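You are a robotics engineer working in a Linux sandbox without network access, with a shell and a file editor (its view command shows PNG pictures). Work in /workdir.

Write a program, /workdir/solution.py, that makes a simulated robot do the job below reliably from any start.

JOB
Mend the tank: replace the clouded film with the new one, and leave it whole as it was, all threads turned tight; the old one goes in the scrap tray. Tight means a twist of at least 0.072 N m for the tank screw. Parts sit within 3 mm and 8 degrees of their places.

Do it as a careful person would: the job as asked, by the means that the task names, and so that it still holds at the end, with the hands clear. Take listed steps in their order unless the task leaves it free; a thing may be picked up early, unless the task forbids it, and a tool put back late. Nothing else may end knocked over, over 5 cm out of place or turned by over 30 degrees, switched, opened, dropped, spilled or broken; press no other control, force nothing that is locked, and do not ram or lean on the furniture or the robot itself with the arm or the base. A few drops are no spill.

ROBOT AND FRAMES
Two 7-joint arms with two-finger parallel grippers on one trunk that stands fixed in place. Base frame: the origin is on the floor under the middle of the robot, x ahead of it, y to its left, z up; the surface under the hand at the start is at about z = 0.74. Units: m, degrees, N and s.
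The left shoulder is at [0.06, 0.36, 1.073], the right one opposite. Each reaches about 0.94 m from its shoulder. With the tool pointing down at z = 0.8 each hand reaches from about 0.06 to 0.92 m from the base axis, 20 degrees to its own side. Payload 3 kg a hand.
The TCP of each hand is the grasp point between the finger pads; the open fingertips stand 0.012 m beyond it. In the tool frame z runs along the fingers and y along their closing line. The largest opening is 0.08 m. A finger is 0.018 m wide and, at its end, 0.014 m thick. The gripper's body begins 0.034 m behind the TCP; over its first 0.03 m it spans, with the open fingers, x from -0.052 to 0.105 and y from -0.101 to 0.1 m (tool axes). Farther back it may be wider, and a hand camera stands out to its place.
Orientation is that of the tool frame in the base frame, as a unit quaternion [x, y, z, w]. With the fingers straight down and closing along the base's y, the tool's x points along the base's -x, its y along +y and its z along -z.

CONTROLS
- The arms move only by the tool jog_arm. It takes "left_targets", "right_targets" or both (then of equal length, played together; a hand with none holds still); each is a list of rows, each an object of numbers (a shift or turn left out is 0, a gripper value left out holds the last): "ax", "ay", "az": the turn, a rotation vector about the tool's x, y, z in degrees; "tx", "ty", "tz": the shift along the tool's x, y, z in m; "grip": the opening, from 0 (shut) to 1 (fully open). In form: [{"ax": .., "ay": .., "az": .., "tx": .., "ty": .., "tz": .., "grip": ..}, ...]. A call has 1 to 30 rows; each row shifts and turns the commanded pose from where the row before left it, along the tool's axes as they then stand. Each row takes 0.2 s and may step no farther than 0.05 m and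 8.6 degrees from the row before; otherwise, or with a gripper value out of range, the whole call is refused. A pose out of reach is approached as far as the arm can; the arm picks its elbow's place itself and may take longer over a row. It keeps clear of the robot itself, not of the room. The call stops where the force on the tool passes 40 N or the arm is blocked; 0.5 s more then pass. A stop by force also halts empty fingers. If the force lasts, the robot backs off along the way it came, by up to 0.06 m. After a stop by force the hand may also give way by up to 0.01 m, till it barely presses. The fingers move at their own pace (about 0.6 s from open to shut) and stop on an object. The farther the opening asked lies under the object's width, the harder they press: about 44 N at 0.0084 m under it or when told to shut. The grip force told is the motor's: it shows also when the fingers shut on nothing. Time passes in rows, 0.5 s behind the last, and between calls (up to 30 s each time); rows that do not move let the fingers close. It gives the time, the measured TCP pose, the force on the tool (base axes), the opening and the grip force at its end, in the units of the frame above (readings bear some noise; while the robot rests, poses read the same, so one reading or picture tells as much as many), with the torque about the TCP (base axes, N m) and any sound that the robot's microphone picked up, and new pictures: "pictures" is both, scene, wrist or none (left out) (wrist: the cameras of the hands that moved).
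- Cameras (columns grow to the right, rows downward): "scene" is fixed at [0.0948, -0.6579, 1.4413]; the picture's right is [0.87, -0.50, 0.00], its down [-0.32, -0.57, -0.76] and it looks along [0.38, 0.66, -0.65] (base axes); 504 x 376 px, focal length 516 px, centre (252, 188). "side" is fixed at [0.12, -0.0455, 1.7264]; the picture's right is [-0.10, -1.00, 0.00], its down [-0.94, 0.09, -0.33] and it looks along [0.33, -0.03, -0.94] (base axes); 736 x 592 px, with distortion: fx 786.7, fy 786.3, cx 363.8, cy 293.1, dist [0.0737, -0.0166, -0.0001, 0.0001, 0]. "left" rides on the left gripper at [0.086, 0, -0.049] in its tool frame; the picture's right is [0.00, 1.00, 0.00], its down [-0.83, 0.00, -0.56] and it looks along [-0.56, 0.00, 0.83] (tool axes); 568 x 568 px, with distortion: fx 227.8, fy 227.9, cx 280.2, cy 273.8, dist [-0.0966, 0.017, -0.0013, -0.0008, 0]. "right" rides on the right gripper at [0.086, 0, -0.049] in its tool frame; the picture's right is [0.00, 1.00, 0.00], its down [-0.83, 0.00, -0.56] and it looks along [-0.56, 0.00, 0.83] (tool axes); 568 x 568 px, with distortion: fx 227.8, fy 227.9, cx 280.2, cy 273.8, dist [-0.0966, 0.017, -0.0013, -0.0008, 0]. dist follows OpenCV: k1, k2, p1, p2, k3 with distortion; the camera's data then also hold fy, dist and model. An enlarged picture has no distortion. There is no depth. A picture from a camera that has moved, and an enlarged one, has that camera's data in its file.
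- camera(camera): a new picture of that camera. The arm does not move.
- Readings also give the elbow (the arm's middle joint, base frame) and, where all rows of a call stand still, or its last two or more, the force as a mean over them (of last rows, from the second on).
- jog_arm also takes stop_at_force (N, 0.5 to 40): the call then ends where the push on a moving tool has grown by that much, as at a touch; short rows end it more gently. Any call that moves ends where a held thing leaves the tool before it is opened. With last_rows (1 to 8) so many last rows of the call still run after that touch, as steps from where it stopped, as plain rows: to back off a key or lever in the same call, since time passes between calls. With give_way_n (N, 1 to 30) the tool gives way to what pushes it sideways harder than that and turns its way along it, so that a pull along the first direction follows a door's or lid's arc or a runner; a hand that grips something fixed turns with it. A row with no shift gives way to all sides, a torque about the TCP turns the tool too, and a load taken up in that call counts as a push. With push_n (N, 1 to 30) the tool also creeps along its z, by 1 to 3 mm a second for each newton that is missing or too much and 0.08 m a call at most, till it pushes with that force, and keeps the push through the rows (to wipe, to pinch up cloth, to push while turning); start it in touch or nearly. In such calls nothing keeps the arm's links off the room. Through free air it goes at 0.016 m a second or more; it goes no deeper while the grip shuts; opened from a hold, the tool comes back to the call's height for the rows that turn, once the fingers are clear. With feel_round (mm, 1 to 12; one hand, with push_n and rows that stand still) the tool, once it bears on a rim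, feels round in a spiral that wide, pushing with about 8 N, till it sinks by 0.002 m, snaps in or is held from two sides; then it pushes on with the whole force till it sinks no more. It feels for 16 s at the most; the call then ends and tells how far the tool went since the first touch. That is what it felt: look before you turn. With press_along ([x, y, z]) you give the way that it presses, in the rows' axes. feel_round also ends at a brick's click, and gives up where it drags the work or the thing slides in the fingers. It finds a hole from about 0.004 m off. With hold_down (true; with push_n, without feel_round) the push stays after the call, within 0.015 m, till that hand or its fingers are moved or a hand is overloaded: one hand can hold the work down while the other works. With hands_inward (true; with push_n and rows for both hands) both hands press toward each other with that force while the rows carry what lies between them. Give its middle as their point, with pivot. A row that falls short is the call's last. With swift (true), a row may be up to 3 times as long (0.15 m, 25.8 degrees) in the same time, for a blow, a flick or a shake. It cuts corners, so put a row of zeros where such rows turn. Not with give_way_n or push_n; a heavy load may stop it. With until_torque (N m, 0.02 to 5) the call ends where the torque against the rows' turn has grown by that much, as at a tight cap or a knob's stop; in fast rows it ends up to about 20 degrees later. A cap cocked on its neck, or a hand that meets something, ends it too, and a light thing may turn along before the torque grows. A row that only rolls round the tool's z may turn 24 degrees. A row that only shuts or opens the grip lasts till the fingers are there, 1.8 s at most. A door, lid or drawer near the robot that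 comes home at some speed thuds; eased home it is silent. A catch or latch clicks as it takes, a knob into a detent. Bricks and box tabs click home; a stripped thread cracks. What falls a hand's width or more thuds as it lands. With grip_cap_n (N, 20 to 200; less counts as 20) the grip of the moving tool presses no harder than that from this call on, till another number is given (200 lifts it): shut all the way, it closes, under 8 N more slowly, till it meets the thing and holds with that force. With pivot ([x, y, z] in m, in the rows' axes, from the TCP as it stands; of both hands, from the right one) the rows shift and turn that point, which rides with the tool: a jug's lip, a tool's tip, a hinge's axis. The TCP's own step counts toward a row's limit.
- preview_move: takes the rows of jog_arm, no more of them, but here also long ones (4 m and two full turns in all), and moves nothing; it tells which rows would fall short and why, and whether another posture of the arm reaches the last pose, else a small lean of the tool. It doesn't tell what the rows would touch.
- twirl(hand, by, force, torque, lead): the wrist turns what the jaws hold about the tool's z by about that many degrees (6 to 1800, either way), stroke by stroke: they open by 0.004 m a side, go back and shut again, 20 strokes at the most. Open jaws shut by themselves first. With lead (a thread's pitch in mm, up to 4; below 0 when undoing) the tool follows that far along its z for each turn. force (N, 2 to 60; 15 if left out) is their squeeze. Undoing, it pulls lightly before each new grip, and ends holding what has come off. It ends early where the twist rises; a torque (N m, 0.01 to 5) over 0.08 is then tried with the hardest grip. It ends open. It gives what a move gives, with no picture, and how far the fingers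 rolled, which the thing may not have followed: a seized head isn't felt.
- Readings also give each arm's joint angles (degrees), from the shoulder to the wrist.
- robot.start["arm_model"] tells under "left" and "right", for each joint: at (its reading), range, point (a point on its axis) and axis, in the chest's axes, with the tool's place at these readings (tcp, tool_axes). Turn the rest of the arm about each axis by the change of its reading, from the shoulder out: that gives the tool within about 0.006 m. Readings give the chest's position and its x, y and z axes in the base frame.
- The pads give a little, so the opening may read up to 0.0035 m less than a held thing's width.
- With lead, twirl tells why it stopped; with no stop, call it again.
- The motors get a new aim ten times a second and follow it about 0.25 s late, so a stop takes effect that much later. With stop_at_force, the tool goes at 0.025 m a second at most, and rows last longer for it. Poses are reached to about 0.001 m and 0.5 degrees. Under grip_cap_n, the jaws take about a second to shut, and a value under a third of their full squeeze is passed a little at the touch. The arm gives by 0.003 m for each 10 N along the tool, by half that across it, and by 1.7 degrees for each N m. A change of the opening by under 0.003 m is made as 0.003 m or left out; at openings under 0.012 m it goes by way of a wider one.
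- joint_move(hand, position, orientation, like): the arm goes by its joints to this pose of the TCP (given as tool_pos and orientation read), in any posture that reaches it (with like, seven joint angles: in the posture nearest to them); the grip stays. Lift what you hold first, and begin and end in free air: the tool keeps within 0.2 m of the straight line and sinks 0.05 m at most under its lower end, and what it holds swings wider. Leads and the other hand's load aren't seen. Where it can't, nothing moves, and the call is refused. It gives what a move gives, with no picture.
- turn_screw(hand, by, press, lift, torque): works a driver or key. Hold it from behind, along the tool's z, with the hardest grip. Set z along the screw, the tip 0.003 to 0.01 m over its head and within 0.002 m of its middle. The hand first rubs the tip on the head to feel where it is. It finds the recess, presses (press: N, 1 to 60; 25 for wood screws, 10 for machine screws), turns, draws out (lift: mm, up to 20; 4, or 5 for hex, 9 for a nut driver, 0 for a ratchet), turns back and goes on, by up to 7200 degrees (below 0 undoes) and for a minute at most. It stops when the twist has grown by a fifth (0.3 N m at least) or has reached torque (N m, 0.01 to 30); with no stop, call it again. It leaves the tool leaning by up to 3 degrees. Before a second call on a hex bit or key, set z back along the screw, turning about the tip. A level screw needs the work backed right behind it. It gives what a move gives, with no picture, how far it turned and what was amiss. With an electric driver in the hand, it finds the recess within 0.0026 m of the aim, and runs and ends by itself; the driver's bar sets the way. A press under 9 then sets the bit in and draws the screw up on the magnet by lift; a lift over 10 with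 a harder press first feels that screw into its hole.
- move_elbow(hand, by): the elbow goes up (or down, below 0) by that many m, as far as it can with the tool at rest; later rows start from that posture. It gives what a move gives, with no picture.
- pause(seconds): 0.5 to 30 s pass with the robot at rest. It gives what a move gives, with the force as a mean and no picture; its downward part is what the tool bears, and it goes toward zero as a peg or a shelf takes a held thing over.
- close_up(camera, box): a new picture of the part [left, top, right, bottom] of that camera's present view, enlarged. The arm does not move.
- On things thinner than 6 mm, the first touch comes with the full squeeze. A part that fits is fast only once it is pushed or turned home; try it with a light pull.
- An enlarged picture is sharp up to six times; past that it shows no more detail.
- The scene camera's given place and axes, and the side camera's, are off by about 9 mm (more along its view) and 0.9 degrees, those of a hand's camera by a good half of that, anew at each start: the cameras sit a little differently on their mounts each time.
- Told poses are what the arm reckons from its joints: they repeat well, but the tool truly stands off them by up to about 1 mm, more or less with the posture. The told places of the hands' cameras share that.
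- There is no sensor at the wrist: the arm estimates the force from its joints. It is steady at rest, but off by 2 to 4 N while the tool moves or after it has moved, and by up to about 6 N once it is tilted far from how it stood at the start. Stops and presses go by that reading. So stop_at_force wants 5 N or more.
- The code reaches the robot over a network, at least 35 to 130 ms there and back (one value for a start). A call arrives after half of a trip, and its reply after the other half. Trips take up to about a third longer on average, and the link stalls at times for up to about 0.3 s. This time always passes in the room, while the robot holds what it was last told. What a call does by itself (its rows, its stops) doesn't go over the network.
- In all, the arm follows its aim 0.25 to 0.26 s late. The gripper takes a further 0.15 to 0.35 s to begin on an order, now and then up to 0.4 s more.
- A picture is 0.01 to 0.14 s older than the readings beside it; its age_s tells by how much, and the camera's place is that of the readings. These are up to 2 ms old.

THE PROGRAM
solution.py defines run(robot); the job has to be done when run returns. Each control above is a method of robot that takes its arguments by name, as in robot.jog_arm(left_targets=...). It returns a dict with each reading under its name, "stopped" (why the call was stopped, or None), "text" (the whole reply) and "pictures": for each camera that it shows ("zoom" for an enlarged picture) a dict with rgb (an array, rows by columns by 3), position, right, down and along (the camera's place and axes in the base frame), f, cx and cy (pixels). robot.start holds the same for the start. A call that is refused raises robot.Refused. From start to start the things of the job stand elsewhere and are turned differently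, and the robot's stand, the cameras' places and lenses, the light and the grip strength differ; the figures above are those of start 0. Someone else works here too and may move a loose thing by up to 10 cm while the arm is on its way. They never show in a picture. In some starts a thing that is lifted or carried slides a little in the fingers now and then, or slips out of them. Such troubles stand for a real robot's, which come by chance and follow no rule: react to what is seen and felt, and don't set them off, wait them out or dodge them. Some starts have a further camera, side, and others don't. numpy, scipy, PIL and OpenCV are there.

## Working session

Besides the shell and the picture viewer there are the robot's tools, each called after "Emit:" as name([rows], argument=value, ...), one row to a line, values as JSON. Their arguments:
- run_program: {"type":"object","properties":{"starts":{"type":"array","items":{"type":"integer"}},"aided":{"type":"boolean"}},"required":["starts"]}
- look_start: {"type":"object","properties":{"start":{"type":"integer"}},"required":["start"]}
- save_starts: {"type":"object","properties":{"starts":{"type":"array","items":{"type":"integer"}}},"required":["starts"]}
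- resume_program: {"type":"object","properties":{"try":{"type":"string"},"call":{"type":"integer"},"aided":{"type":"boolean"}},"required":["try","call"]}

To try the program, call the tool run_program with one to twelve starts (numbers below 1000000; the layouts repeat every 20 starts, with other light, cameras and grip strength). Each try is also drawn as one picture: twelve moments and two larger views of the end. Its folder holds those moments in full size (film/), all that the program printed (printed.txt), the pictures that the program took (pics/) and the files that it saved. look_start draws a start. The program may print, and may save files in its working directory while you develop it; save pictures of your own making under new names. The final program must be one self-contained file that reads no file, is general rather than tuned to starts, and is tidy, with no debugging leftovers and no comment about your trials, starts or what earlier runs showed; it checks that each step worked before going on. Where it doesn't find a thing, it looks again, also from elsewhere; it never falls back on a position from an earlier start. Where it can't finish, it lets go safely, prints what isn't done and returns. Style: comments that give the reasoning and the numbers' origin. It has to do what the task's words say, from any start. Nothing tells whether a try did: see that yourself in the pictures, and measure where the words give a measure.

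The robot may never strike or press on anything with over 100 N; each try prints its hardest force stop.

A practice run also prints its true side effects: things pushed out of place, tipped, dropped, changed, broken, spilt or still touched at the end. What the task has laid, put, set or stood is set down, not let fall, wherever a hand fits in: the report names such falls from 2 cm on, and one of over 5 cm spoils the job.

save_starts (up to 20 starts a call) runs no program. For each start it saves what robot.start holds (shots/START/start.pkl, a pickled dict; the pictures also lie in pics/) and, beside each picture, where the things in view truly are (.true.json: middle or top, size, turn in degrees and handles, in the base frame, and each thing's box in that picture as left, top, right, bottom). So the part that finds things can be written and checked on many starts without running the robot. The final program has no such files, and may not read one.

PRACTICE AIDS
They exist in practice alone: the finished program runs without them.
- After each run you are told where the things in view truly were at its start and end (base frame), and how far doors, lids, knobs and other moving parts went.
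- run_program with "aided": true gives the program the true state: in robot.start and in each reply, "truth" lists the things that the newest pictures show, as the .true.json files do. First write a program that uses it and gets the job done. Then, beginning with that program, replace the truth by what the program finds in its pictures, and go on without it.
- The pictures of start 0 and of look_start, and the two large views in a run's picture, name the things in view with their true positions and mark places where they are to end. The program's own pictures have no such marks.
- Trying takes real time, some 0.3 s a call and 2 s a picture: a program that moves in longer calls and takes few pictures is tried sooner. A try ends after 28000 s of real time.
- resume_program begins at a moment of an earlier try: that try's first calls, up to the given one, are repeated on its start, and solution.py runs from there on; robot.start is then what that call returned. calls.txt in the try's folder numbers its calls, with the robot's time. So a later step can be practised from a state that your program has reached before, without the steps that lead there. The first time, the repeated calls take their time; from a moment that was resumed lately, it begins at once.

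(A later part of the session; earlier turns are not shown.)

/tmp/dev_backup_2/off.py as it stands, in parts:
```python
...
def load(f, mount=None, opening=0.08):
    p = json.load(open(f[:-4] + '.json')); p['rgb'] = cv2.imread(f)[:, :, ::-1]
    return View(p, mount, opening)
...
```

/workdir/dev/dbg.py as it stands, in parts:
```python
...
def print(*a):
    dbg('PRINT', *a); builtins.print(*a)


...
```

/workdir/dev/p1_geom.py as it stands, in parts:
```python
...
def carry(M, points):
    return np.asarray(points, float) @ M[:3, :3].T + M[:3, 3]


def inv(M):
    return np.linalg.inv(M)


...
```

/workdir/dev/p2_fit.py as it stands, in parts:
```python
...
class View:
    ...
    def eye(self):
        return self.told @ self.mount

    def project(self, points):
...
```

View /workdir/v/b.png

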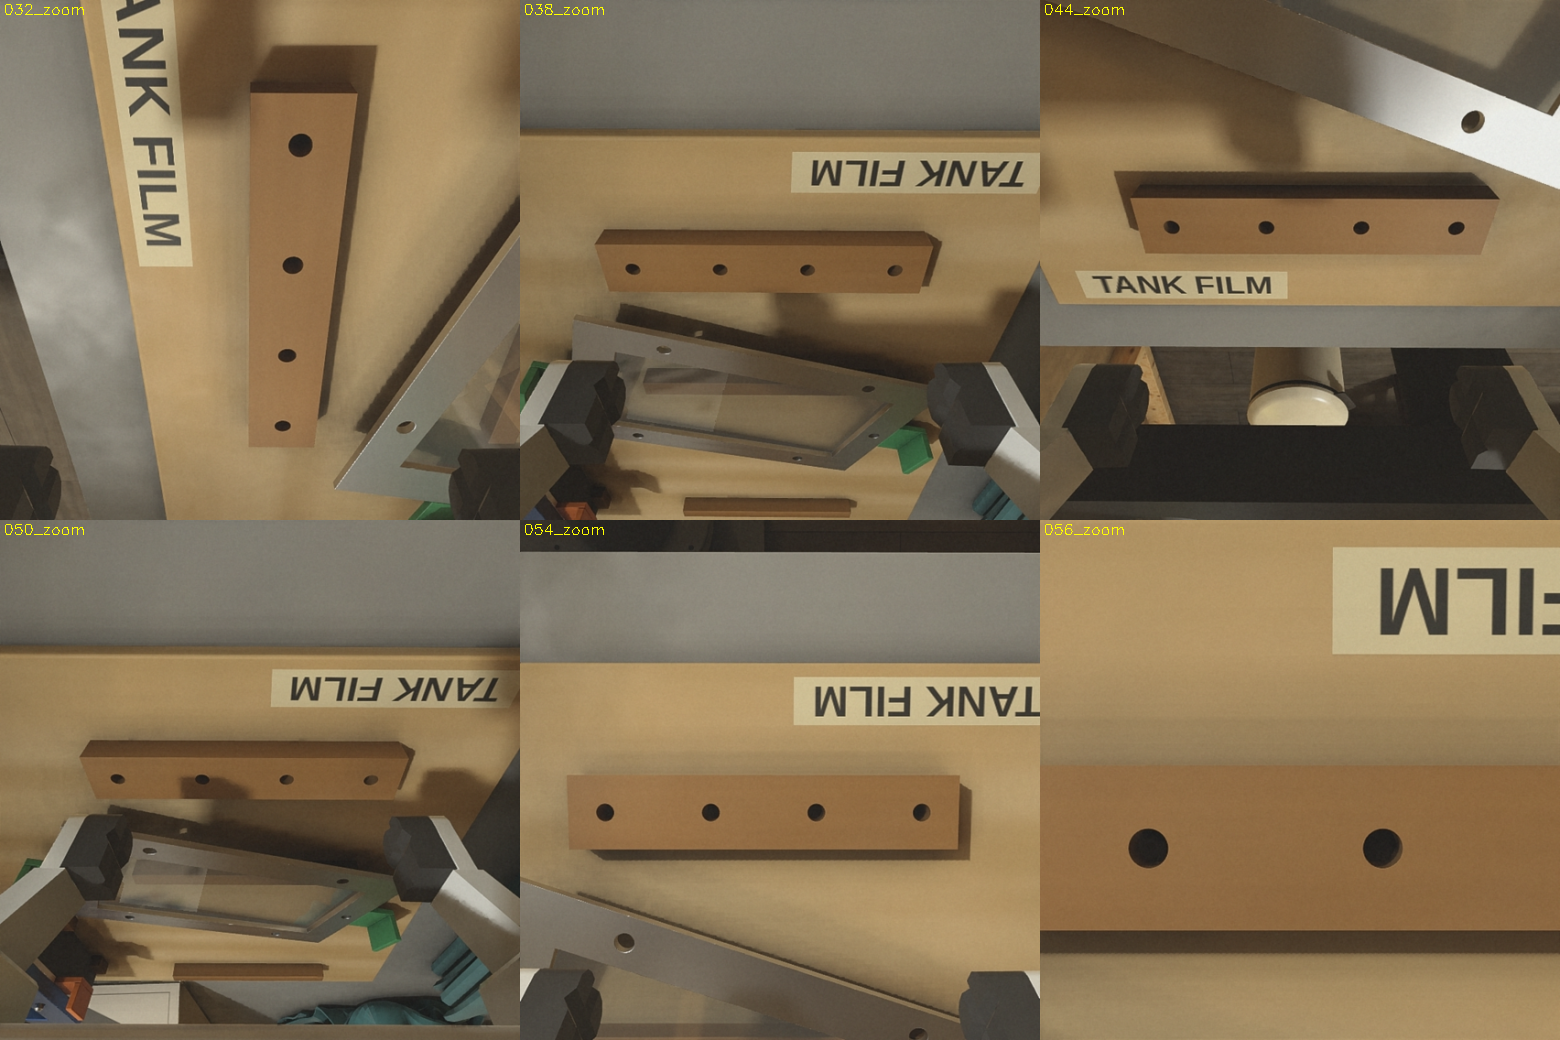

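View /workdir/v/a.png

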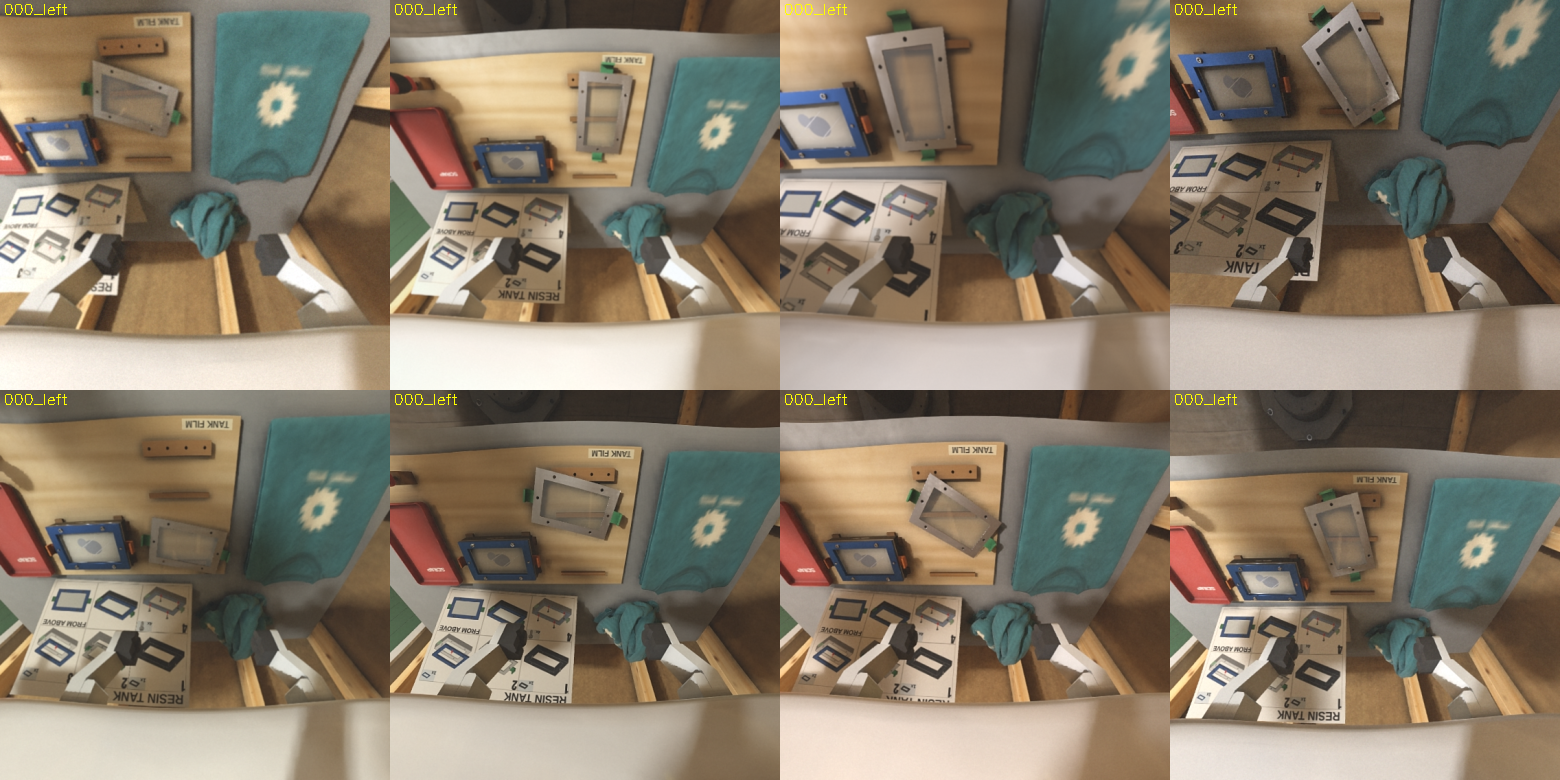

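```bash
cd /workdir && cat > dev/e9.py <<'EOF'
exec(open('/workdir/dev/off.py').read())
st = pickle.load(open('runs/024_start21/cal.pkl', 'rb')); mount = st['mounts'][0]
V = {n: load(f'runs/024_start21/pics/{n}_zoom.png', mount) for n in ('032', '038', '044', '050', '054', '056')}
k = 568 / 520
holes = {'032': [(282, 426), (287, 355), (293, 265), (300, 145)], '038': [(113, 269), (200, 269), (287, 270), (375, 270)], '044': [(416, 228), (321, 228), (226, 228), (131, 228)],
         '050': [(117, 259), (202, 259), (287, 259), (371, 260)], '054': [(85, 292), (191, 292), (296, 292), (402, 292)]}
cor = {'032': [(248, 446), (314, 446), (357, 93), (250, 92)], '054': [(47, 255), (49, 329), (438, 329), (440, 255)], '038': [(75, 245), (89, 292), (399, 292), (414, 246)]}
for D in (holes, cor):
  for i in range(4):
    r = least_squares(lambda p: np.concatenate([V[n].project(p / 1000) - (np.array(u[i]) + .5) * k + .5 for n, u in D.items()]), [435, 245, 765.])
    print(r.x, r.x - st['tank'][:3, 3] * 1000, carry(inv(st['tank']), r.x / 1000) * 1000, np.abs(r.fun).max())
v = V['056']; print('hole d', 39.5 * k / v.focal[0] * (v.eye[2, 3] - r.x[2] / 1000) * 1000)
EOF
python dev/e9.py
```

```text
[444.62 189.43 758.75] [-185.41  164.04  -15.67] [163.32 186.03 -15.67] 1.2713686941000333
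[444.78 223.47 758.56] [-185.25  198.08  -15.86] [197.37 186.   -15.86] 1.330166157309577
[444.95 257.48 758.6 ] [-185.07  232.09  -15.81] [231.37 185.96 -15.81] 1.4974577697790892
[445.02 291.56 758.71] [-185.01  266.16  -15.71] [265.45 186.03 -15.71] 1.3182834646534047
[432.57 178.08 759.25] [-197.46  152.69  -15.17] [151.93 198.05 -15.17] 0.7696062238637751
[456.59 177.56 758.91] [-173.44  152.17  -15.51] [151.5  174.02 -15.51] 1.3612903435181352
[457.02 303.42 758.57] [-173.    278.03  -15.84] [277.36 174.07 -15.84] 0.9835165778504802
[433.18 303.6  758.69] [-196.85  278.21  -15.72] [277.45 197.92 -15.72] 1.3166335229661286
hole d 5.704566657698727
```

```bash
cd /workdir; ls; ls dev; wc -l dev/p*.py; cat build.sh; cat L
```

```text
L
__pycache__
build.sh
dev
mont.py
pics
runs
shots
solution.py
start0
tools_sum.py
v
base.py
dbg.py
e1.py
e2.py
e3.py
e4.py
e5.py
e6.py
e7.py
e8.py
e9.py
mkstate.py
mounts.pkl
off.py
p1_geom.py
p2_fit.py
p3_find.py
p4_hand.py
p5_job.py
state.py
t1.py
t2.py
t3.py
t4.py
t5.py
t6.py
t7.py
t8.py
x1.py
x10.py
x2.py
x3.py
x4.py
x5.py
x6.py
x7.py
x8.py
x9.py
  109 dev/p1_geom.py
  277 dev/p2_fit.py
   99 dev/p3_find.py
  154 dev/p4_hand.py
  385 dev/p5_job.py
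 1024 total
#!/bin/bash
# dev build: with logging
cd /workdir; cat dev/p1_geom.py dev/dbg.py dev/p2_fit.py dev/p3_find.py <(echo; echo) dev/p4_hand.py dev/p5_job.py "$@" > solution.py; python -m py_compile solution.py
#!/bin/bash
# L run from to [width]: log lines of calls from..to
awk -v a=$2 -v b=$3 '{n=substr($1,2)+0; if(n>=a && n<=b) print}' runs/$1/log.txt | sed -E "s/ +/ /g; s/\[ /[/g; s/ \]/]/g; s/'//g" | cut -c1-${4:-260}
```

```bash
cd /workdir; cat dev/p1_geom.py dev/dbg.py dev/p2_fit.py
```

```text
from itertools import combinations

import cv2
import numpy as np
from scipy.ndimage import gaussian_filter1d
from scipy.optimize import least_squares
from scipy.spatial.transform import Rotation

MM = 0.001

# ---------------------------------------------------------------------------
# Sizes.  Parts were measured in close-ups; the hand's come from its data sheet.
# A part's frame has its origin in the middle of its top face, x along its long
# side and z up.  Poses are 4 x 4 matrices in the base frame.
# ---------------------------------------------------------------------------
TABLE_Z = 0.74
BOARD_Z = TABLE_Z + 9 * MM
HALF_L, HALF_W = 88 * MM, 56 * MM        # body, film frame and ring share this outline
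BODY_H, FILM_H, RING_H = 26 * MM, 3 * MM, 8 * MM
BODY_TOP = BOARD_Z + BODY_H
WINDOW = (70 * MM, 38 * MM)
SCREW_XY = [(50 * MM, 47 * MM), (-50 * MM, -47 * MM), (50 * MM, -47 * MM), (-50 * MM, 47 * MM)]  # crosswise
PIN_XY = [(79 * MM, 0.0), (-79 * MM, 0.0)]
HOLE_R, PIN_H = 3.1 * MM, 14 * MM     # pins and screws are 5 mm thick, which leaves 0.6 mm of play
HEAD_D, HEAD_H, PITCH = 8.5 * MM, 4 * MM, 0.8 * MM
THREAD = 3.4 * MM                        # a screw rises this far before it comes free
TAB_X, TAB_HALF_W, TAB_T, TAB_TOP = 104 * MM, 13 * MM, 4 * MM, 12.7 * MM
TRAY_HALF, TRAY_H, TRAY_FLOOR = (117.5 * MM, 75 * MM), 22 * MM, 4 * MM
TIP = 12 * MM                            # the fingertips stand this far beyond the TCP
DOWN = np.diag([-1.0, 1.0, -1.0])        # fingers down, closing along the base's y


def pose(p=(0, 0, 0), R=None):
    M = np.eye(4)
    M[:3, 3] = p
    if R is not None:
        M[:3, :3] = R
    return M


def rot(axis, degrees):
    return Rotation.from_euler(axis, degrees, degrees=True).as_matrix()


def nudge(v):
    """The pose of a shift v[:3] (m) and a rotation vector v[3:] (rad)."""
    return pose(v[:3], Rotation.from_rotvec(v[3:]).as_matrix())


def raised(M, dz):
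    return pose((0, 0, dz)) @ M


def upright(p, yaw=0.0):
    """The hand's pose with the fingers straight down, turned by `yaw` about the vertical."""
    return pose(p, rot('z', yaw) @ DOWN)


def carry(M, points):
    return np.asarray(points, float) @ M[:3, :3].T + M[:3, 3]


def inv(M):
    return np.linalg.inv(M)


def heading(M):
    """Where the x axis points, in degrees about the vertical."""
    return np.degrees(np.arctan2(M[1, 0], M[0, 0]))


def tilt(M):
    return np.degrees(np.arccos(np.clip(abs(M[2, 2]), 0, 1)))


def level(M):
    return pose(M[:3, 3], rot('z', heading(M)))


def wrap(degrees, period=360):
    return (degrees + period / 2) % period - period / 2


def angle_between(A, B):
    return np.degrees(Rotation.from_matrix(A[:3, :3].T @ B[:3, :3]).magnitude())


def corners(half_x=HALF_L, half_y=HALF_W, z=0.0):
    return np.array([[half_x, half_y, z], [-half_x, half_y, z], [-half_x, -half_y, z], [half_x, -half_y, z]])


def gap(A, B):
    """How far the corners of a frame-shaped part move between two poses."""
    return np.linalg.norm(carry(A, corners()) - carry(B, corners()), axis=1).max()


HALF_TURN = pose(R=rot('z', 180))        # every part looks and fits the same after it


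def facing(M, like):
    """M or M after half a turn, whichever is nearer to `like`."""
    return M if M[:3, 0] @ like[:3, 0] >= 0 else M @ HALF_TURN


# The hand camera in the tool frame, as the data sheet gives it (columns: right, down, along).
CAMERA = pose((0.086, 0, -0.049), np.array([[0, -0.828, -0.5607], [1, 0, 0], [0, -0.5607, 0.828]]))
CAMERA[:3, :3] = Rotation.from_matrix(CAMERA[:3, :3]).as_matrix()


import pickle, builtins
np.set_printoptions(precision=2, suppress=True, linewidth=250)
_LOG = open('log.txt', 'w'); _N = {'pic': 0, 'call': 0, 't': 0.0, 'truth': None}
def dbg(*a):
    _LOG.write('[%d %.0f] ' % (_N['call'], _N['t']) + ' '.join(str(x) for x in a) + '\n'); _LOG.flush()
def vec(M): return np.r_[M[:3, 3] * 1000, Rotation.from_matrix(M[:3, :3]).as_rotvec(degrees=True)]
def dbg_move(h, rows, options):
    r = h.reply; P = h.pose
    err = np.r_[(P[:3, 3] - h.aim[:3, 3]) * 1000, Rotation.from_matrix(P[:3, :3] @ h.aim[:3, :3].T).as_rotvec(degrees=True)]
    ex = {k: v for k, v in r.items() if not k.startswith(('left', 'right', 'chest')) and k not in ('text', 'pictures', 'truth', 'time_s') and v is not None}
    dbg('  ', h.side[0], len(rows), options or '', 'at', P[:3, 3] * 1000, 'yaw %.0f' % h.yaw(P), 'err', err, 'F', h.reading('wrist_force'), 'M', h.reading('moment'), 'open %.1f/%.0f' % (h.opening * 1000, h.reading('grasp_force')), 'J7', h.reading('joint angles')[6], str(ex)[:200] if ex else '')
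def dbg_pic(h, reply):
    _N['pic'] += 1
    tr = reply.get('truth')
    if tr is not None:
        tr = tr['things'] if isinstance(tr, dict) else tr
        L = [(t['name'][:7], t['centre'], t['yaw'], t['tilt']) for t in tr if 'centre' in t and t['name'] in ('film', 'clouded film', 'blue clamp ring', 'tank screw', 'resin tank body')]
        L = [x for x in L if x not in (_N['truth'] or [])]; _N['truth'] = [(t['name'][:7], t['centre'], t['yaw'], t['tilt']) for t in tr if 'tilt' in t and 'centre' in t]
        if L: dbg('      truth', str(L).replace(' ', '').replace("'", ''))
def dbg_fit(view, part, M, found, share):
    model = part.edges; model.name = part.name.replace(' ', '_')
    dbg('    fit', model.name, 'share %.2f' % share, 'pose', found[:3, 3] * 1000, 'head %.2f tilt %.2f' % (heading(found), tilt(found)), 'moved', vec(inv(M) @ found), dbg_paint(view, found))
    im = np.ascontiguousarray(view.rgb[:, :, ::-1].astype(np.uint8))
    rows = np.array(model.rows); P = carry(found, rows[:, :3])
    sight = carry(inv(found), view.eye[:3, 3]) - rows[:, :3]
    f1, f2 = (sight * rows[:, 6:9]).sum(1) > 0, (sight * rows[:, 9:12]).sum(1) > 0
    use = ((f1 != f2) if model.hue else (f1 | f2)) & view.shows(P)
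    for u in view.project(P[use]): cv2.circle(im, tuple(int(n) for n in np.round(u * 16)), 12, (0, 255, 255), -1, cv2.LINE_AA, 4)
    cv2.imwrite('fit_%03d_%s.jpg' % (_N['call'], model.name), im)
    _FITS.append(dict(index=_N['pic'] - 1, call=_N['call'], model=model.name, M=M, found=found, share=share, mount=view.mount, opening=view.opening)); pickle.dump(_FITS, open('fits.pkl', 'wb'))
_FITS = []
class Counted:
    def __init__(s, robot): s._r = robot
    def __getattr__(s, k):
        f = getattr(s._r, k)
        if k in ('start', 'Refused'): return f
        def g(**kw):
            out = f(**kw); _N['call'] += 1; _N['t'] = out.get('time_s', _N['t']); return out
        return g
def print(*a):
    dbg('PRINT', *a); builtins.print(*a)


def save(job, tag='state'):
    d = {k: v for k, v in vars(job).items() if k not in ('left', 'right', 'robot')}
    pickle.dump(dict(d, mounts=(job.left.mount, job.right.mount), aims=(job.left.aim, job.right.aim), call=_N['call']), open(tag + '.pkl', 'wb'))



def dbg_paint(view, M):
    P = carry(M, [(x * MM, y * MM, 0) for x in range(-70, 71, 10) for y in (-47, 47) if abs(x) != 50] + [(x * MM, y * MM, 0) for x in (-79, 79) for y in range(-45, 46, 10) if abs(y) > 10])
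    P = P[view.shows(P)]
    if not len(P): return ''
    c = view.colours(view.project(P)[None])[0]
    return 'paint v %.0f pic %.0f blue %.2f' % (np.median(c.max(-1)), np.median(view.rgb.max(-1)), np.median(blueness(c)))
# ---------------------------------------------------------------------------
# Pictures, and fitting a part's edges to them
# ---------------------------------------------------------------------------
class View:
    """A picture from a hand camera; `mount` corrects the camera's told pose."""

    def __init__(self, picture, mount=None, opening=0.08):
        self.rgb = np.asarray(picture['rgb'], np.float32)
        axes = np.column_stack([picture[k] for k in ('right', 'down', 'along')])
        self.told = pose(picture['position'], Rotation.from_matrix(axes).as_matrix())
        self.tool = self.told @ inv(CAMERA)
        self.mount = np.eye(4) if mount is None else mount
        self.opening = opening
        self.focal = np.array([picture['f'], picture.get('fy', picture['f'])], float)
        self.centre = np.array([picture['cx'], picture['cy']], float)
        self.dist = picture.get('dist')

    @property
    def eye(self):
        return self.told @ self.mount

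    def project(self, points):
        q = carry(inv(self.eye), points)
        x, y = (q[..., i] / np.maximum(q[..., 2], 1e-3) for i in (0, 1))
        if self.dist is not None:
            k1, k2, p1, p2, k3 = self.dist
            r2 = np.minimum(x * x + y * y, 4.0)
            g = 1 + r2 * (k1 + r2 * (k2 + r2 * k3))
            x, y = (x * g + 2 * p1 * x * y + p2 * (r2 + 2 * x * x),
                    y * g + p1 * (r2 + 2 * y * y) + 2 * p2 * x * y)
        return np.stack([x, y], -1) * self.focal + self.centre

    def shows(self, points, margin=3):
        """Which points lie in the picture and are not hidden by the hand itself."""
        u = self.project(points)
        size = np.array(self.rgb.shape[1::-1])
        seen = ((u > margin) & (u < size - 1 - margin)).all(-1)
        eye = carry(inv(self.tool), self.eye[:3, 3])
        ray = carry(inv(self.tool), points) - eye
        seen &= ray[..., 2] > -0.35 * ray[..., 0]          # the gripper's body hides flatter rays
        ray = np.where(np.abs(ray) < 1e-9, 1e-9, ray)
        for side in (-1, 1):                               # each finger as two boxes: pad and shank
            for z0, z1, y0, y1 in ((-0.012, TIP + MM, -MM, 0.016), (-0.04, -0.008, 0.002, 0.03)):
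                a = (np.array([-0.011, side * (self.opening / 2 + y0), z0]) - eye) / ray
                b = (np.array([0.011, side * (self.opening / 2 + y1), z1]) - eye) / ray
                enter, leave = np.minimum(a, b).max(-1), np.maximum(a, b).min(-1)
                seen &= (enter > leave) | (enter > 1)
        return seen

    def colours(self, pixels):
        u = np.asarray(pixels, np.float32)
        return cv2.remap(self.rgb, u[..., 0], u[..., 1], cv2.INTER_LINEAR, borderMode=cv2.BORDER_REPLICATE)


def blueness(rgb):
    """Logarithms of channel ratios hardly change between light and shade."""
    r, g, b = np.moveaxis(np.log(rgb + 8), -1, 0)
    return np.minimum(b - r, 2.5 * (b - g))


def greenness(rgb):
    r, g, b = np.moveaxis(np.log(rgb + 8), -1, 0)
    return np.minimum(g - r, g - b)


def redness(rgb):
    r, g, b = np.moveaxis(np.log(rgb + 8), -1, 0)
    return r - g - np.maximum(g - b, 0)


def orangeness(rgb):
    r, g, b = np.moveaxis(np.log(rgb + 8), -1, 0)
    return np.minimum(r - g, 2 * (g - b))


def darkness(rgb):
    return -np.log(rgb.max(-1) + 8)


class Edges:
    """Points along a part's edges, each with its direction and the normals of its two faces.

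    With a `hue`, only the outline counts, and only where that hue lies on its inner side."""

    def __init__(self, name, hue=None):
        self.name, self.hue = name, hue
        self.rows = []

    def line(self, a, b, face1, face2, weight=1.0, keep=None):
        a, b = np.array(a, float), np.array(b, float)
        length = np.linalg.norm(b - a)
        count = max(2, int(length / (2.5 * MM)))
        for s in np.linspace(1.5 * MM, length - 1.5 * MM, count) / length:
            p = a + s * (b - a)
            if keep is None or keep(p):
                self.rows.append([*p, *(b - a) / length, *face1, *face2, weight])

    def rectangle(self, half, z, up=1, inward=False, keep=None):
        c = corners(*half, z)
        for i, out in enumerate(([0, 1, 0], [-1, 0, 0], [0, -1, 0], [1, 0, 0])):
            self.line(c[i], c[(i + 1) % 4], (0, 0, up), np.array(out) * (-1 if inward else 1), keep=keep)

    def circle(self, xy, radius, z, inward=False, weight=1.0):
        for a in np.linspace(0, 2 * np.pi, 12, endpoint=False):
            out = np.array([np.cos(a), np.sin(a), 0])
            self.rows.append([*(np.array([*xy, z]) + radius * out), -out[1], out[0], 0,
                              0, 0, 1, *(-out if inward else out), weight])


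def ring_outline():
    """The blue ring against its background: safe from far off, but a millimetre rough."""
    model = Edges('ring', blueness)
    for z, up in ((0, 1), (1 * MM - RING_H, -1)):          # the shaded foot of its sides shows no blue
        model.rectangle((HALF_L, HALF_W), z, up)
        model.rectangle(WINDOW, z, up, inward=True)
    return model


def frame_edges():
    """The top face of the ring or the body.  Its edges are crisp even in the hand's shadow."""
    model = Edges('frame')
    bevel = 0.15 * MM
    model.rectangle((HALF_L - bevel, HALF_W - bevel), 0)
    model.rectangle(np.add(WINDOW, bevel), 0, inward=True)
    return model


def tray_outline():
    model = Edges('tray', redness)

    def straight(p):
        return (np.abs(p[:2]) < np.subtract(TRAY_HALF, 15 * MM)).any()
    for z, up in ((0, 1), (-TRAY_H, -1)):
        model.rectangle(TRAY_HALF, z, up, keep=straight)
    return model


def film_edges():
    model = Edges('film')

    def beside_tab(p):
        return abs(p[1]) > TAB_HALF_W + 4 * MM
    model.rectangle((HALF_L, HALF_W), 0, keep=beside_tab)
    model.rectangle(WINDOW, 0, inward=True)
    for xy in SCREW_XY + PIN_XY:
        model.circle(xy, HOLE_R, 0, inward=True)
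    for end in (-1, 1):                                    # the top of each tab
        for out in (-1, 1):
            x = end * TAB_X + out * TAB_T / 2
            model.line((x, -TAB_HALF_W, TAB_TOP), (x, TAB_HALF_W, TAB_TOP), (0, 0, 1), (out, 0, 0))
            model.line((end * (HALF_L + 2 * MM), out * TAB_HALF_W, 0), (end * (TAB_X - 2 * MM), out * TAB_HALF_W, 0),
                       (0, 0, 1), (0, out, 0))
    return model


def edge_profiles(view, model, M, reach):
    """Edge strength across each visible model point, out to `reach` (m) on both sides.

    Returns the strengths, their spacing in pixels, how each point's offset changes with
    a nudge of the pose, the points' weights and their pixels per metre."""
    rows = np.array(model.rows)
    local, along, face1, face2, weight = rows[:, :3], rows[:, 3:6], rows[:, 6:9], rows[:, 9:12], rows[:, 12]
    sight = carry(inv(M), view.eye[:3, 3]) - local
    front1, front2 = (sight * face1).sum(1) > 0, (sight * face2).sum(1) > 0
    use = (front1 != front2) if model.hue else (front1 | front2)
    use &= view.shows(carry(M, local))
    if not use.any():
        return None
    local, along, outward, weight = local[use], along[use], (face1 + face2)[use], weight[use]
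    u = view.project(carry(M, local))
    step = 1e-5

    def slope(shift):
        return (view.project(carry(M, local + step * shift)) - u) / step
    tangent = slope(along)
    scale = np.linalg.norm(tangent, axis=1)
    tangent /= scale[:, None]
    normal = tangent[:, ::-1] * [1, -1]
    normal *= np.sign((slope(outward) * normal).sum(1) + 1e-12)[:, None]
    moves = list(np.eye(3)) + [np.cross(axis, local) for axis in np.eye(3)]
    jacobian = np.column_stack([(slope(m) * normal).sum(1) for m in moves])
    spacing = np.maximum(0.5, reach * scale / 40)
    offsets = np.arange(-48, 49)[None, :, None] * spacing[:, None, None]
    line = u[:, None] + offsets * normal[:, None]
    rgb = np.mean([view.colours(line + (k * 0.4 * MM * scale[:, None] * tangent)[:, None]) for k in range(-2, 3)], 0)
    # The square root evens out the contrast in light and shade; colour counts double,
    # since a grey frame can be as bright as the wood under it.
    root = np.sqrt(rgb + 4)
    grey = root.mean(-1, keepdims=True)
    strength = np.linalg.norm(gaussian_filter1d(grey + 2 * (root - grey), 1.8, axis=1, order=1), axis=-1)
    if model.hue:
        hue = gaussian_filter1d(model.hue(rgb), 1.5, axis=1)
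        strength *= np.clip((np.roll(hue, 5, 1) - np.roll(hue, -5, 1)) / 0.25, 0, 1)
    strength = strength[:, 8:-8]
    strength /= strength.max(1, keepdims=True) * 0.5 + strength + 0.06
    return strength, spacing, jacobian, weight, scale


def peaks_of(strength, spacing):
    """The four strongest edges of each profile: offsets in pixels, and strengths."""
    left, mid, right = strength[:, :-2], strength[:, 1:-1], strength[:, 2:]
    height = np.where((mid > left) & (mid >= right) & (mid > 0.2), mid, 0)
    best = np.argsort(-height, 1)[:, :4]
    left, mid, right, height = (np.take_along_axis(a, best, 1) for a in (left, mid, right, height))
    place = best + 1 - strength.shape[1] // 2 + np.clip(0.5 * (right - left) / (2 * mid - left - right + 1e-9), -1, 1)
    return place * spacing[:, None], height


def fit_edges(views, model, M, reach=4 * MM, slack=(4 * MM, 3.0), flat=False):
    """The pose near M that best lays the model's edges on edges in the pictures.

    `slack` (m, degrees) says how far off M may be; `flat` keeps its height and tilt.
    Returns the pose and the share of the visible points that lie on an edge."""
    prior = np.array([slack[0]] * 3 + [np.radians(slack[1])] * 3)
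    if flat:
        prior[2:5] = 1e-6
    random = np.random.default_rng(0)
    share = 0.0
    for search in (reach, max(reach / 3, 1.5 * MM), 1.2 * MM):
        found = [p for p in (edge_profiles(v, model, M, search) for v in views) if p is not None]
        if not found or sum(len(p[0]) for p in found) < 25:
            return M, 0.0
        strength, spacing, jacobian, weight, scale = (np.concatenate(a) for a in zip(*found))
        place, height = peaks_of(strength, spacing)
        J = jacobian * prior
        width = np.maximum(np.maximum(0.8, spacing * 1.2), 0.2 * MM * scale)

        def match(steps, widen):
            miss = (place[None] - (steps @ J.T)[:, :, None]) / (widen * width[None, :, None])
            return height[None] * np.exp(-0.5 * miss ** 2)

        def merit(steps, widen):
            return match(steps, widen).max(2) @ weight - 0.5 * (steps ** 2).sum(1)

        def polish(step):
            for widen in (2.5, 2, 1.5, 1.5, 1, 1, 1):
                m = match(step[None], widen)[0]
                target = np.take_along_axis(place, m.argmax(1)[:, None], 1)[:, 0]
                w = m.max(1) * weight / width ** 2
                step = np.linalg.solve(J.T @ (J * w[:, None]) + np.eye(6), J.T @ (w * target))
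            return step
        # Shadows and the faces' lower edges run beside the true ones, so poses are first
        # drawn from random picks of edge points, and only the best few are polished.
        steps = np.zeros((1, 6))
        if search > 1.2 * MM:
            pick = random.integers(len(J), size=(1500, 7))
            which = (height[pick] ** 2 * random.random((1500, 7, 4)) ** 2).argmax(2)
            A = J[pick] * (height[pick, which] > 0)[..., None] / width[pick][..., None]
            b = place[pick, which] / width[pick]
            At = A.transpose(0, 2, 1)
            drawn = np.linalg.solve(At @ A + np.eye(6), At @ b[..., None])[..., 0]
            steps = np.vstack([steps, drawn[np.argsort(-merit(drawn, 2))[:12]]])
        steps = np.array([polish(s) for s in steps])
        step = steps[merit(steps, 1).argmax()]
        share = float(np.average(match(step[None], 1)[0].max(1) > 0.2, weights=weight))
        M = M @ nudge(step * prior)
    return M, share


def solve_mount(views, ring_poses):
    """The camera's true mount and the ring's pose, from fits made in several hand poses.

    Each fit gives the ring as seen from the camera; the right mount makes them all agree."""
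    seen = [inv(v.eye) @ M for v, M in zip(views, ring_poses)]

    def misses(x):
        mount, ring = nudge(x[:6]), ring_poses[0] @ nudge(x[6:])
        apart = [carry(v.told @ mount @ s, corners()) - carry(ring, corners()) for v, s in zip(views, seen)]
        # The mount is off by about 6 mm and 0.5 degrees, told poses by some 0.3 mm, and the
        # ring lies about as high as the table makes it.
        return np.r_[np.ravel(apart) / (0.3 * MM), x[:3] / (6 * MM), x[3:6] / np.radians(0.7),
                     (ring[2, 3] - BODY_TOP - FILM_H - RING_H) / (4 * MM)]
    result = least_squares(misses, np.zeros(12), x_scale=0.01, loss='soft_l1', f_scale=2.0)
    spread = np.sqrt(np.mean(result.fun[:-7] ** 2)) * 0.3 * MM
    return nudge(result.x[:6]), ring_poses[0] @ nudge(result.x[6:]), spread
```

```bash
cd /workdir; cat dev/p3_find.py dev/p4_hand.py
```

```text
# ---------------------------------------------------------------------------
# Finding the parts by their colour, roughly, anywhere in a picture
# ---------------------------------------------------------------------------
CELL = 3 * MM


def plan(view, z, centre=(0.5, 0.0), half=(0.4, 0.65)):
    """The picture laid out on the level plane at height z: points, colours, and which are seen."""
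    x, y = (c + np.arange(-h, h, CELL) for c, h in zip(centre, half))
    points = np.stack(np.meshgrid(x, y, [z], indexing='ij'), -1)[:, :, 0]
    return points, view.colours(view.project(points)), view.shows(points)


def find_shape(view, hue, ramp, z, half, window=None):
    """Level poses of a coloured rectangle or frame: the best match, if there is a fair one.

    `ramp` runs from surely another colour to surely this one.  The colour must fill the
    shape and end at its edge, which rules out the leaflet's smaller drawings."""
    points, rgb, seen = plan(view, z)
    mask = (np.interp(hue(rgb), ramp, (0, 1)) * seen).astype(np.float32)
    band = 15 * MM
    size = int(np.hypot(half[0] + band, half[1] + band) / CELL) + 1
    grid = np.stack(np.mgrid[-size:size + 1, -size:size + 1], -1) * CELL
    best, found = 0.25, []
    for turn in range(0, 180, 3):
        local = np.abs(grid @ rot('z', turn)[:2, :2])
        shape = (local < half).all(-1)
        if window:
            shape &= (local > window).any(-1)
        around = (local < np.add(half, band)).all(-1) & ~shape
        kernel = (shape / shape.sum() - around / around.sum()).astype(np.float32)
        score = cv2.filter2D(mask, -1, kernel, borderType=cv2.BORDER_CONSTANT)
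        at = np.unravel_index(score.argmax(), score.shape)
        if score[at] > best:
            best, found = score[at], [pose(points[at], rot('z', turn))]
    return found


def find_tabs(view, hue, thresholds, z):
    """Level poses of a film, from pairs of coloured spots as far apart as its tabs; likeliest first."""
    points, rgb, seen = plan(view, z + TAB_TOP / 2)
    value = hue(rgb)
    spots = []
    for threshold in thresholds:           # one tab may lie in the light and one in the shade
        count, labels, stats, _ = cv2.connectedComponentsWithStats(((value > threshold) & seen).astype(np.uint8))
        for label in range(1, count):
            # A tab covers 26 x 18 mm; seen at a slant, its upright hides part of that or adds to it.
            area = stats[label, cv2.CC_STAT_AREA] * CELL ** 2
            if 120 * MM ** 2 < area < 1300 * MM ** 2 and stats[label, 2:4].max() * CELL < 55 * MM:
                spot = labels == label
                middle = points[spot].mean(0)
                if all(np.linalg.norm(middle - other) > 15 * MM for other, _ in spots):
                    spots.append((middle, area * (np.median(value[spot]) - thresholds[0] + 0.05)))
    pairs = []
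    for (a, mass_a), (b, mass_b) in combinations(spots, 2):
        miss = abs(np.linalg.norm(a - b) - 2 * (TAB_X - 4 * MM))
        if miss < 30 * MM:
            M = pose((*(a + b)[:2] / 2, z), rot('z', np.degrees(np.arctan2(*(a - b)[1::-1]))))
            pairs.append((min(mass_a, mass_b) / (miss + 15 * MM), M))
    return [M for _, M in sorted(pairs, key=lambda p: -p[0])][:3]


class Part:
    """How to recognise a part, and how to hold it.

    `spot` gives rough poses from a picture; `grips` are poses of the hand in the part's
    frame, which close on `width` and come down with the fingers `gape` apart."""

    def __init__(self, name, spot, edges, outline=None, grips=(), width=0.0, gape=0.0, thickness=FILM_H):
        self.name, self.spot, self.edges, self.outline = name, spot, edges, outline
        self.grips, self.width, self.gape, self.thickness = grips, width, gape, thickness
        self.points = np.array(edges.rows)[:, :3]

    def fit(self, view, M, off):
        """The part's pose and the share of its edges found, if M is at most `off` (m) wrong."""
        slack = (0.6 * off, 0.4 * off / MM)                # a turn that moves its ends about as much
        if self.outline and off > 5 * MM:
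            M, _ = fit_edges([view], self.outline, M, off, slack)
            off, slack = 3 * MM, (2 * MM, 1.2)
        return fit_edges([view], self.edges, M, off, slack)


# The colour limits lie between the parts' hues and those of the wood and the cloth around them.
BODY = Part('tank body', lambda view: find_shape(view, darkness, (-4.8, -4.3), BODY_TOP, (HALF_L, HALF_W), WINDOW),
            frame_edges())
TRAY = Part('scrap tray', lambda view: find_shape(view, redness, (0.25, 0.45), BOARD_Z + TRAY_H, TRAY_HALF),
            tray_outline())
# The ring is held across the middle of a long side, the fingertips 2.5 mm over its foot.
RING = Part('clamp ring', lambda view: find_shape(view, blueness, (-0.15, 0.25), BODY_TOP, (HALF_L, HALF_W), WINDOW),
            frame_edges(), ring_outline(), [upright((0, 47 * MM, TIP - 5.5 * MM), 180)], 18 * MM, 30 * MM, RING_H)
# The tray is only 14 mm longer than a film, so the old one is held by the sides of a tab.
OLD_FILM = Part('clouded film', lambda view: find_tabs(view, orangeness, (0.3, 0.37, 0.44, 0.51), BODY_TOP - 10 * MM),
                film_edges(), None, [upright((-100 * MM, 0, TIP + 3.5 * MM), 180)], 2 * TAB_HALF_W, 40 * MM)
# The new one is held by a tab's faces, which sets it square to the hand.  With a gape
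# of 12 mm, the inner finger stays 2.5 mm clear of the pin.
NEW_FILM = Part('new film', lambda view: find_tabs(view, greenness, (0.03, 0.1, 0.2), BODY_TOP - 15 * MM),
                film_edges(), None, [upright((TAB_X, 0, TIP + 3 * MM), yaw) for yaw in (-90, 90)], TAB_T, 12 * MM)


# ---------------------------------------------------------------------------
# A hand: moving, gripping and looking
# ---------------------------------------------------------------------------
GOOD_FIT = 0.65                          # true fits find 0.75 to 1 of the edges, false ones under 0.55


class Trouble(Exception):
    """A step could not be finished."""


class Hand:
    """Rows add up on the commanded pose, which the robot doesn't tell: `aim` keeps track of it."""

    def __init__(self, robot, side):
        self.robot, self.side = robot, side
        self.inward = -1 if side == 'left' else 1      # the sign of y toward the other hand
        self.lens = robot.start['pictures'].get(side)  # the last whole picture, for its lens data
        self.mount = np.eye(4)
        self.reply = robot.start
        self.aim = self.pose

    def reading(self, name):
        return np.array(self.reply[f'{self.side}_{name}'], float)

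    @property
    def pose(self):
        return pose(self.reading('tool_pos'), Rotation.from_quat(self.reading('orientation')).as_matrix())

    @property
    def opening(self):
        return float(self.reading('opening'))

    def yaw(self, M):
        """The hand's turn about the vertical, counted the way round that the wrist can go.

        The last joint's range is centred on a turn of about 70 degrees toward the other hand."""
        return 70 * self.inward + wrap(heading(pose(R=M[:3, :3] @ DOWN)) - 70 * self.inward)

    def line(self, start, end, step=0.04, turn=8.0, pivot=(0, 0, 0)):
        """Poses from start to end, at most `step` m and `turn` degrees apart.

        The point `pivot` of the tool frame goes straight."""
        yaws = self.yaw(start), self.yaw(end)
        leans = [rot('z', -y) @ M[:3, :3] for y, M in zip(yaws, (start, end))]
        swing = Rotation.from_matrix(leans[0].T @ leans[1]).as_rotvec()
        origin, shift = carry(start, pivot), carry(end, pivot) - carry(start, pivot)
        degrees = abs(yaws[1] - yaws[0]) + np.degrees(np.linalg.norm(swing))
        length = np.linalg.norm(shift) + np.radians(degrees) * np.linalg.norm(pivot)
        count = int(max(length / step, degrees / turn) + 0.999) or 1
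        turns = [rot('z', yaws[0] + s * (yaws[1] - yaws[0])) @ leans[0] @ Rotation.from_rotvec(s * swing).as_matrix()
                 for s in np.arange(1, count + 1) / count]
        return [pose(origin + (i + 1) / count * shift - R @ pivot, R) for i, R in enumerate(turns)]

    def rows(self, steps):
        """Rows for a list of steps: poses to pass through, and openings (m) to wait for."""
        rows, last = [], self.aim
        for step in steps:
            if np.ndim(step):
                change = inv(last) @ step
                numbers = [*change[:3, 3], *Rotation.from_matrix(change[:3, :3]).as_rotvec(degrees=True)]
                rows.append({k: round(float(n), 7) for k, n in zip(('tx', 'ty', 'tz', 'ax', 'ay', 'az'), numbers)
                             if abs(n) > 1e-7})
                last = step
            else:
                rows.append({'grip': step / 0.08})
        return rows, last

    def run(self, steps, **options):
        """Play the steps.  Returns whether they ran to their end."""
        for first in range(0, len(steps), 30):
            rows, last = self.rows(steps[first:first + 30])
            self.reply = self.robot.jog_arm(**{f'{self.side}_targets': rows}, **options)
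            self.aim = last
            dbg_move(self, rows, options)  #DBG
            if self.reply['stopped'] or self.off_aim(12 * MM, 4):
                self.aim = self.pose
                return False
        return True

    def off_aim(self, distance, degrees):
        return (np.linalg.norm(self.pose[:3, 3] - self.aim[:3, 3]) > distance
                or angle_between(self.pose, self.aim) > degrees)

    def go(self, *poses, step=0.04, pivot=(0, 0, 0), **options):
        """Move along straight lines through the poses.  Returns whether the hand got there."""
        ends = [self.aim, *poses]
        return self.run([M for a, b in zip(ends, ends[1:]) for M in self.line(a, b, step, pivot=pivot)],
                        **options)

    def fly(self, *poses, **options):
        """A move through free air.  There the hand is where it is told to be, within the joints'
        friction of about 0.5 mm, so each arrival refines the reckoning of the commanded pose."""
        arrived = self.go(*poses, **options)
        if arrived and self.off_aim(1.5 * MM, 0.7):
            self.aim = self.pose
            arrived = self.go(poses[-1], **options)
        change = inv(self.aim) @ self.pose
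        self.aim = self.aim @ nudge(0.3 * np.r_[change[:3, 3], Rotation.from_matrix(change[:3, :3]).as_rotvec()])
        return arrived

    def travel(self, end, height):
        """Up to `height`, across, and down to the end pose."""
        way = [raised(M, max(0.0, height - M[2, 3])) for M in (self.aim, end)]
        if not self.fly(*way, end):
            raise Trouble(f'the {self.side} hand could not get to {np.round(end[:3, 3], 2)}')

    def grip(self, opening):
        self.run([opening])
        return self.opening

    @staticmethod
    def holds(width, opening):
        """Whether shut fingers have a thing of that width; the pads give by about 0.7 mm."""
        return abs(opening - width + 0.7 * MM) < 2 * MM

    def let_go(self, gape):
        """Lower what the fingers may still hold until it rests, open them and rise."""
        if self.reading('grasp_force') > 10 and self.opening > 2 * MM:
            self.go(raised(self.aim, BOARD_Z + TIP - self.aim[2, 3]), step=3 * MM, stop_at_force=7)
        self.grip(gape)
        self.fly(raised(self.aim, 40 * MM))

    def rest(self, y):
        """Out of the other hand's way, 0.4 m to this hand's side of the work at y."""
        self.travel(upright((0.38, y - 0.4 * self.inward, 1.05)), 0.95)

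    def view(self, points=None):
        """A picture from the hand's camera, enlarged to the given points as far as it shows them."""
        self.reply = self.robot.pause(seconds=0.5)     # the picture may be older than the reading
        if points is not None and self.lens:
            whole = View(self.lens, self.mount)
            whole.told = self.pose @ CAMERA
            size = whole.rgb.shape[0] - 1
            u = np.clip(whole.project(points), 0, size)
            half = max(np.ptp(u, axis=0).max() / 2 + 25, 48)       # sharp up to six times
            if half < 0.4 * size:
                middle = np.clip((u.min(0) + u.max(0)) / 2, half, size - half)
                box = [int(n) for n in (*(middle - half), *(middle + half))]
                reply = self.robot.close_up(camera=self.side, box=box)
                dbg_pic(self, reply)  #DBG
                return View(reply['pictures']['zoom'], self.mount, self.opening)
        reply = self.robot.camera(camera=self.side)
        dbg_pic(self, reply)  #DBG
        self.lens = reply['pictures'][self.side]
        return View(self.lens, self.mount, self.opening)

    def see(self, part, M, off=5 * MM):
        """The pose of a part that should be within `off` of M, or None if it isn't seen there."""
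        view = self.view(carry(M, part.points))
        found, share = part.fit(view, M, off)
        dbg_fit(view, part, M, found, share)  #DBG
        return found if share > GOOD_FIT else None
```

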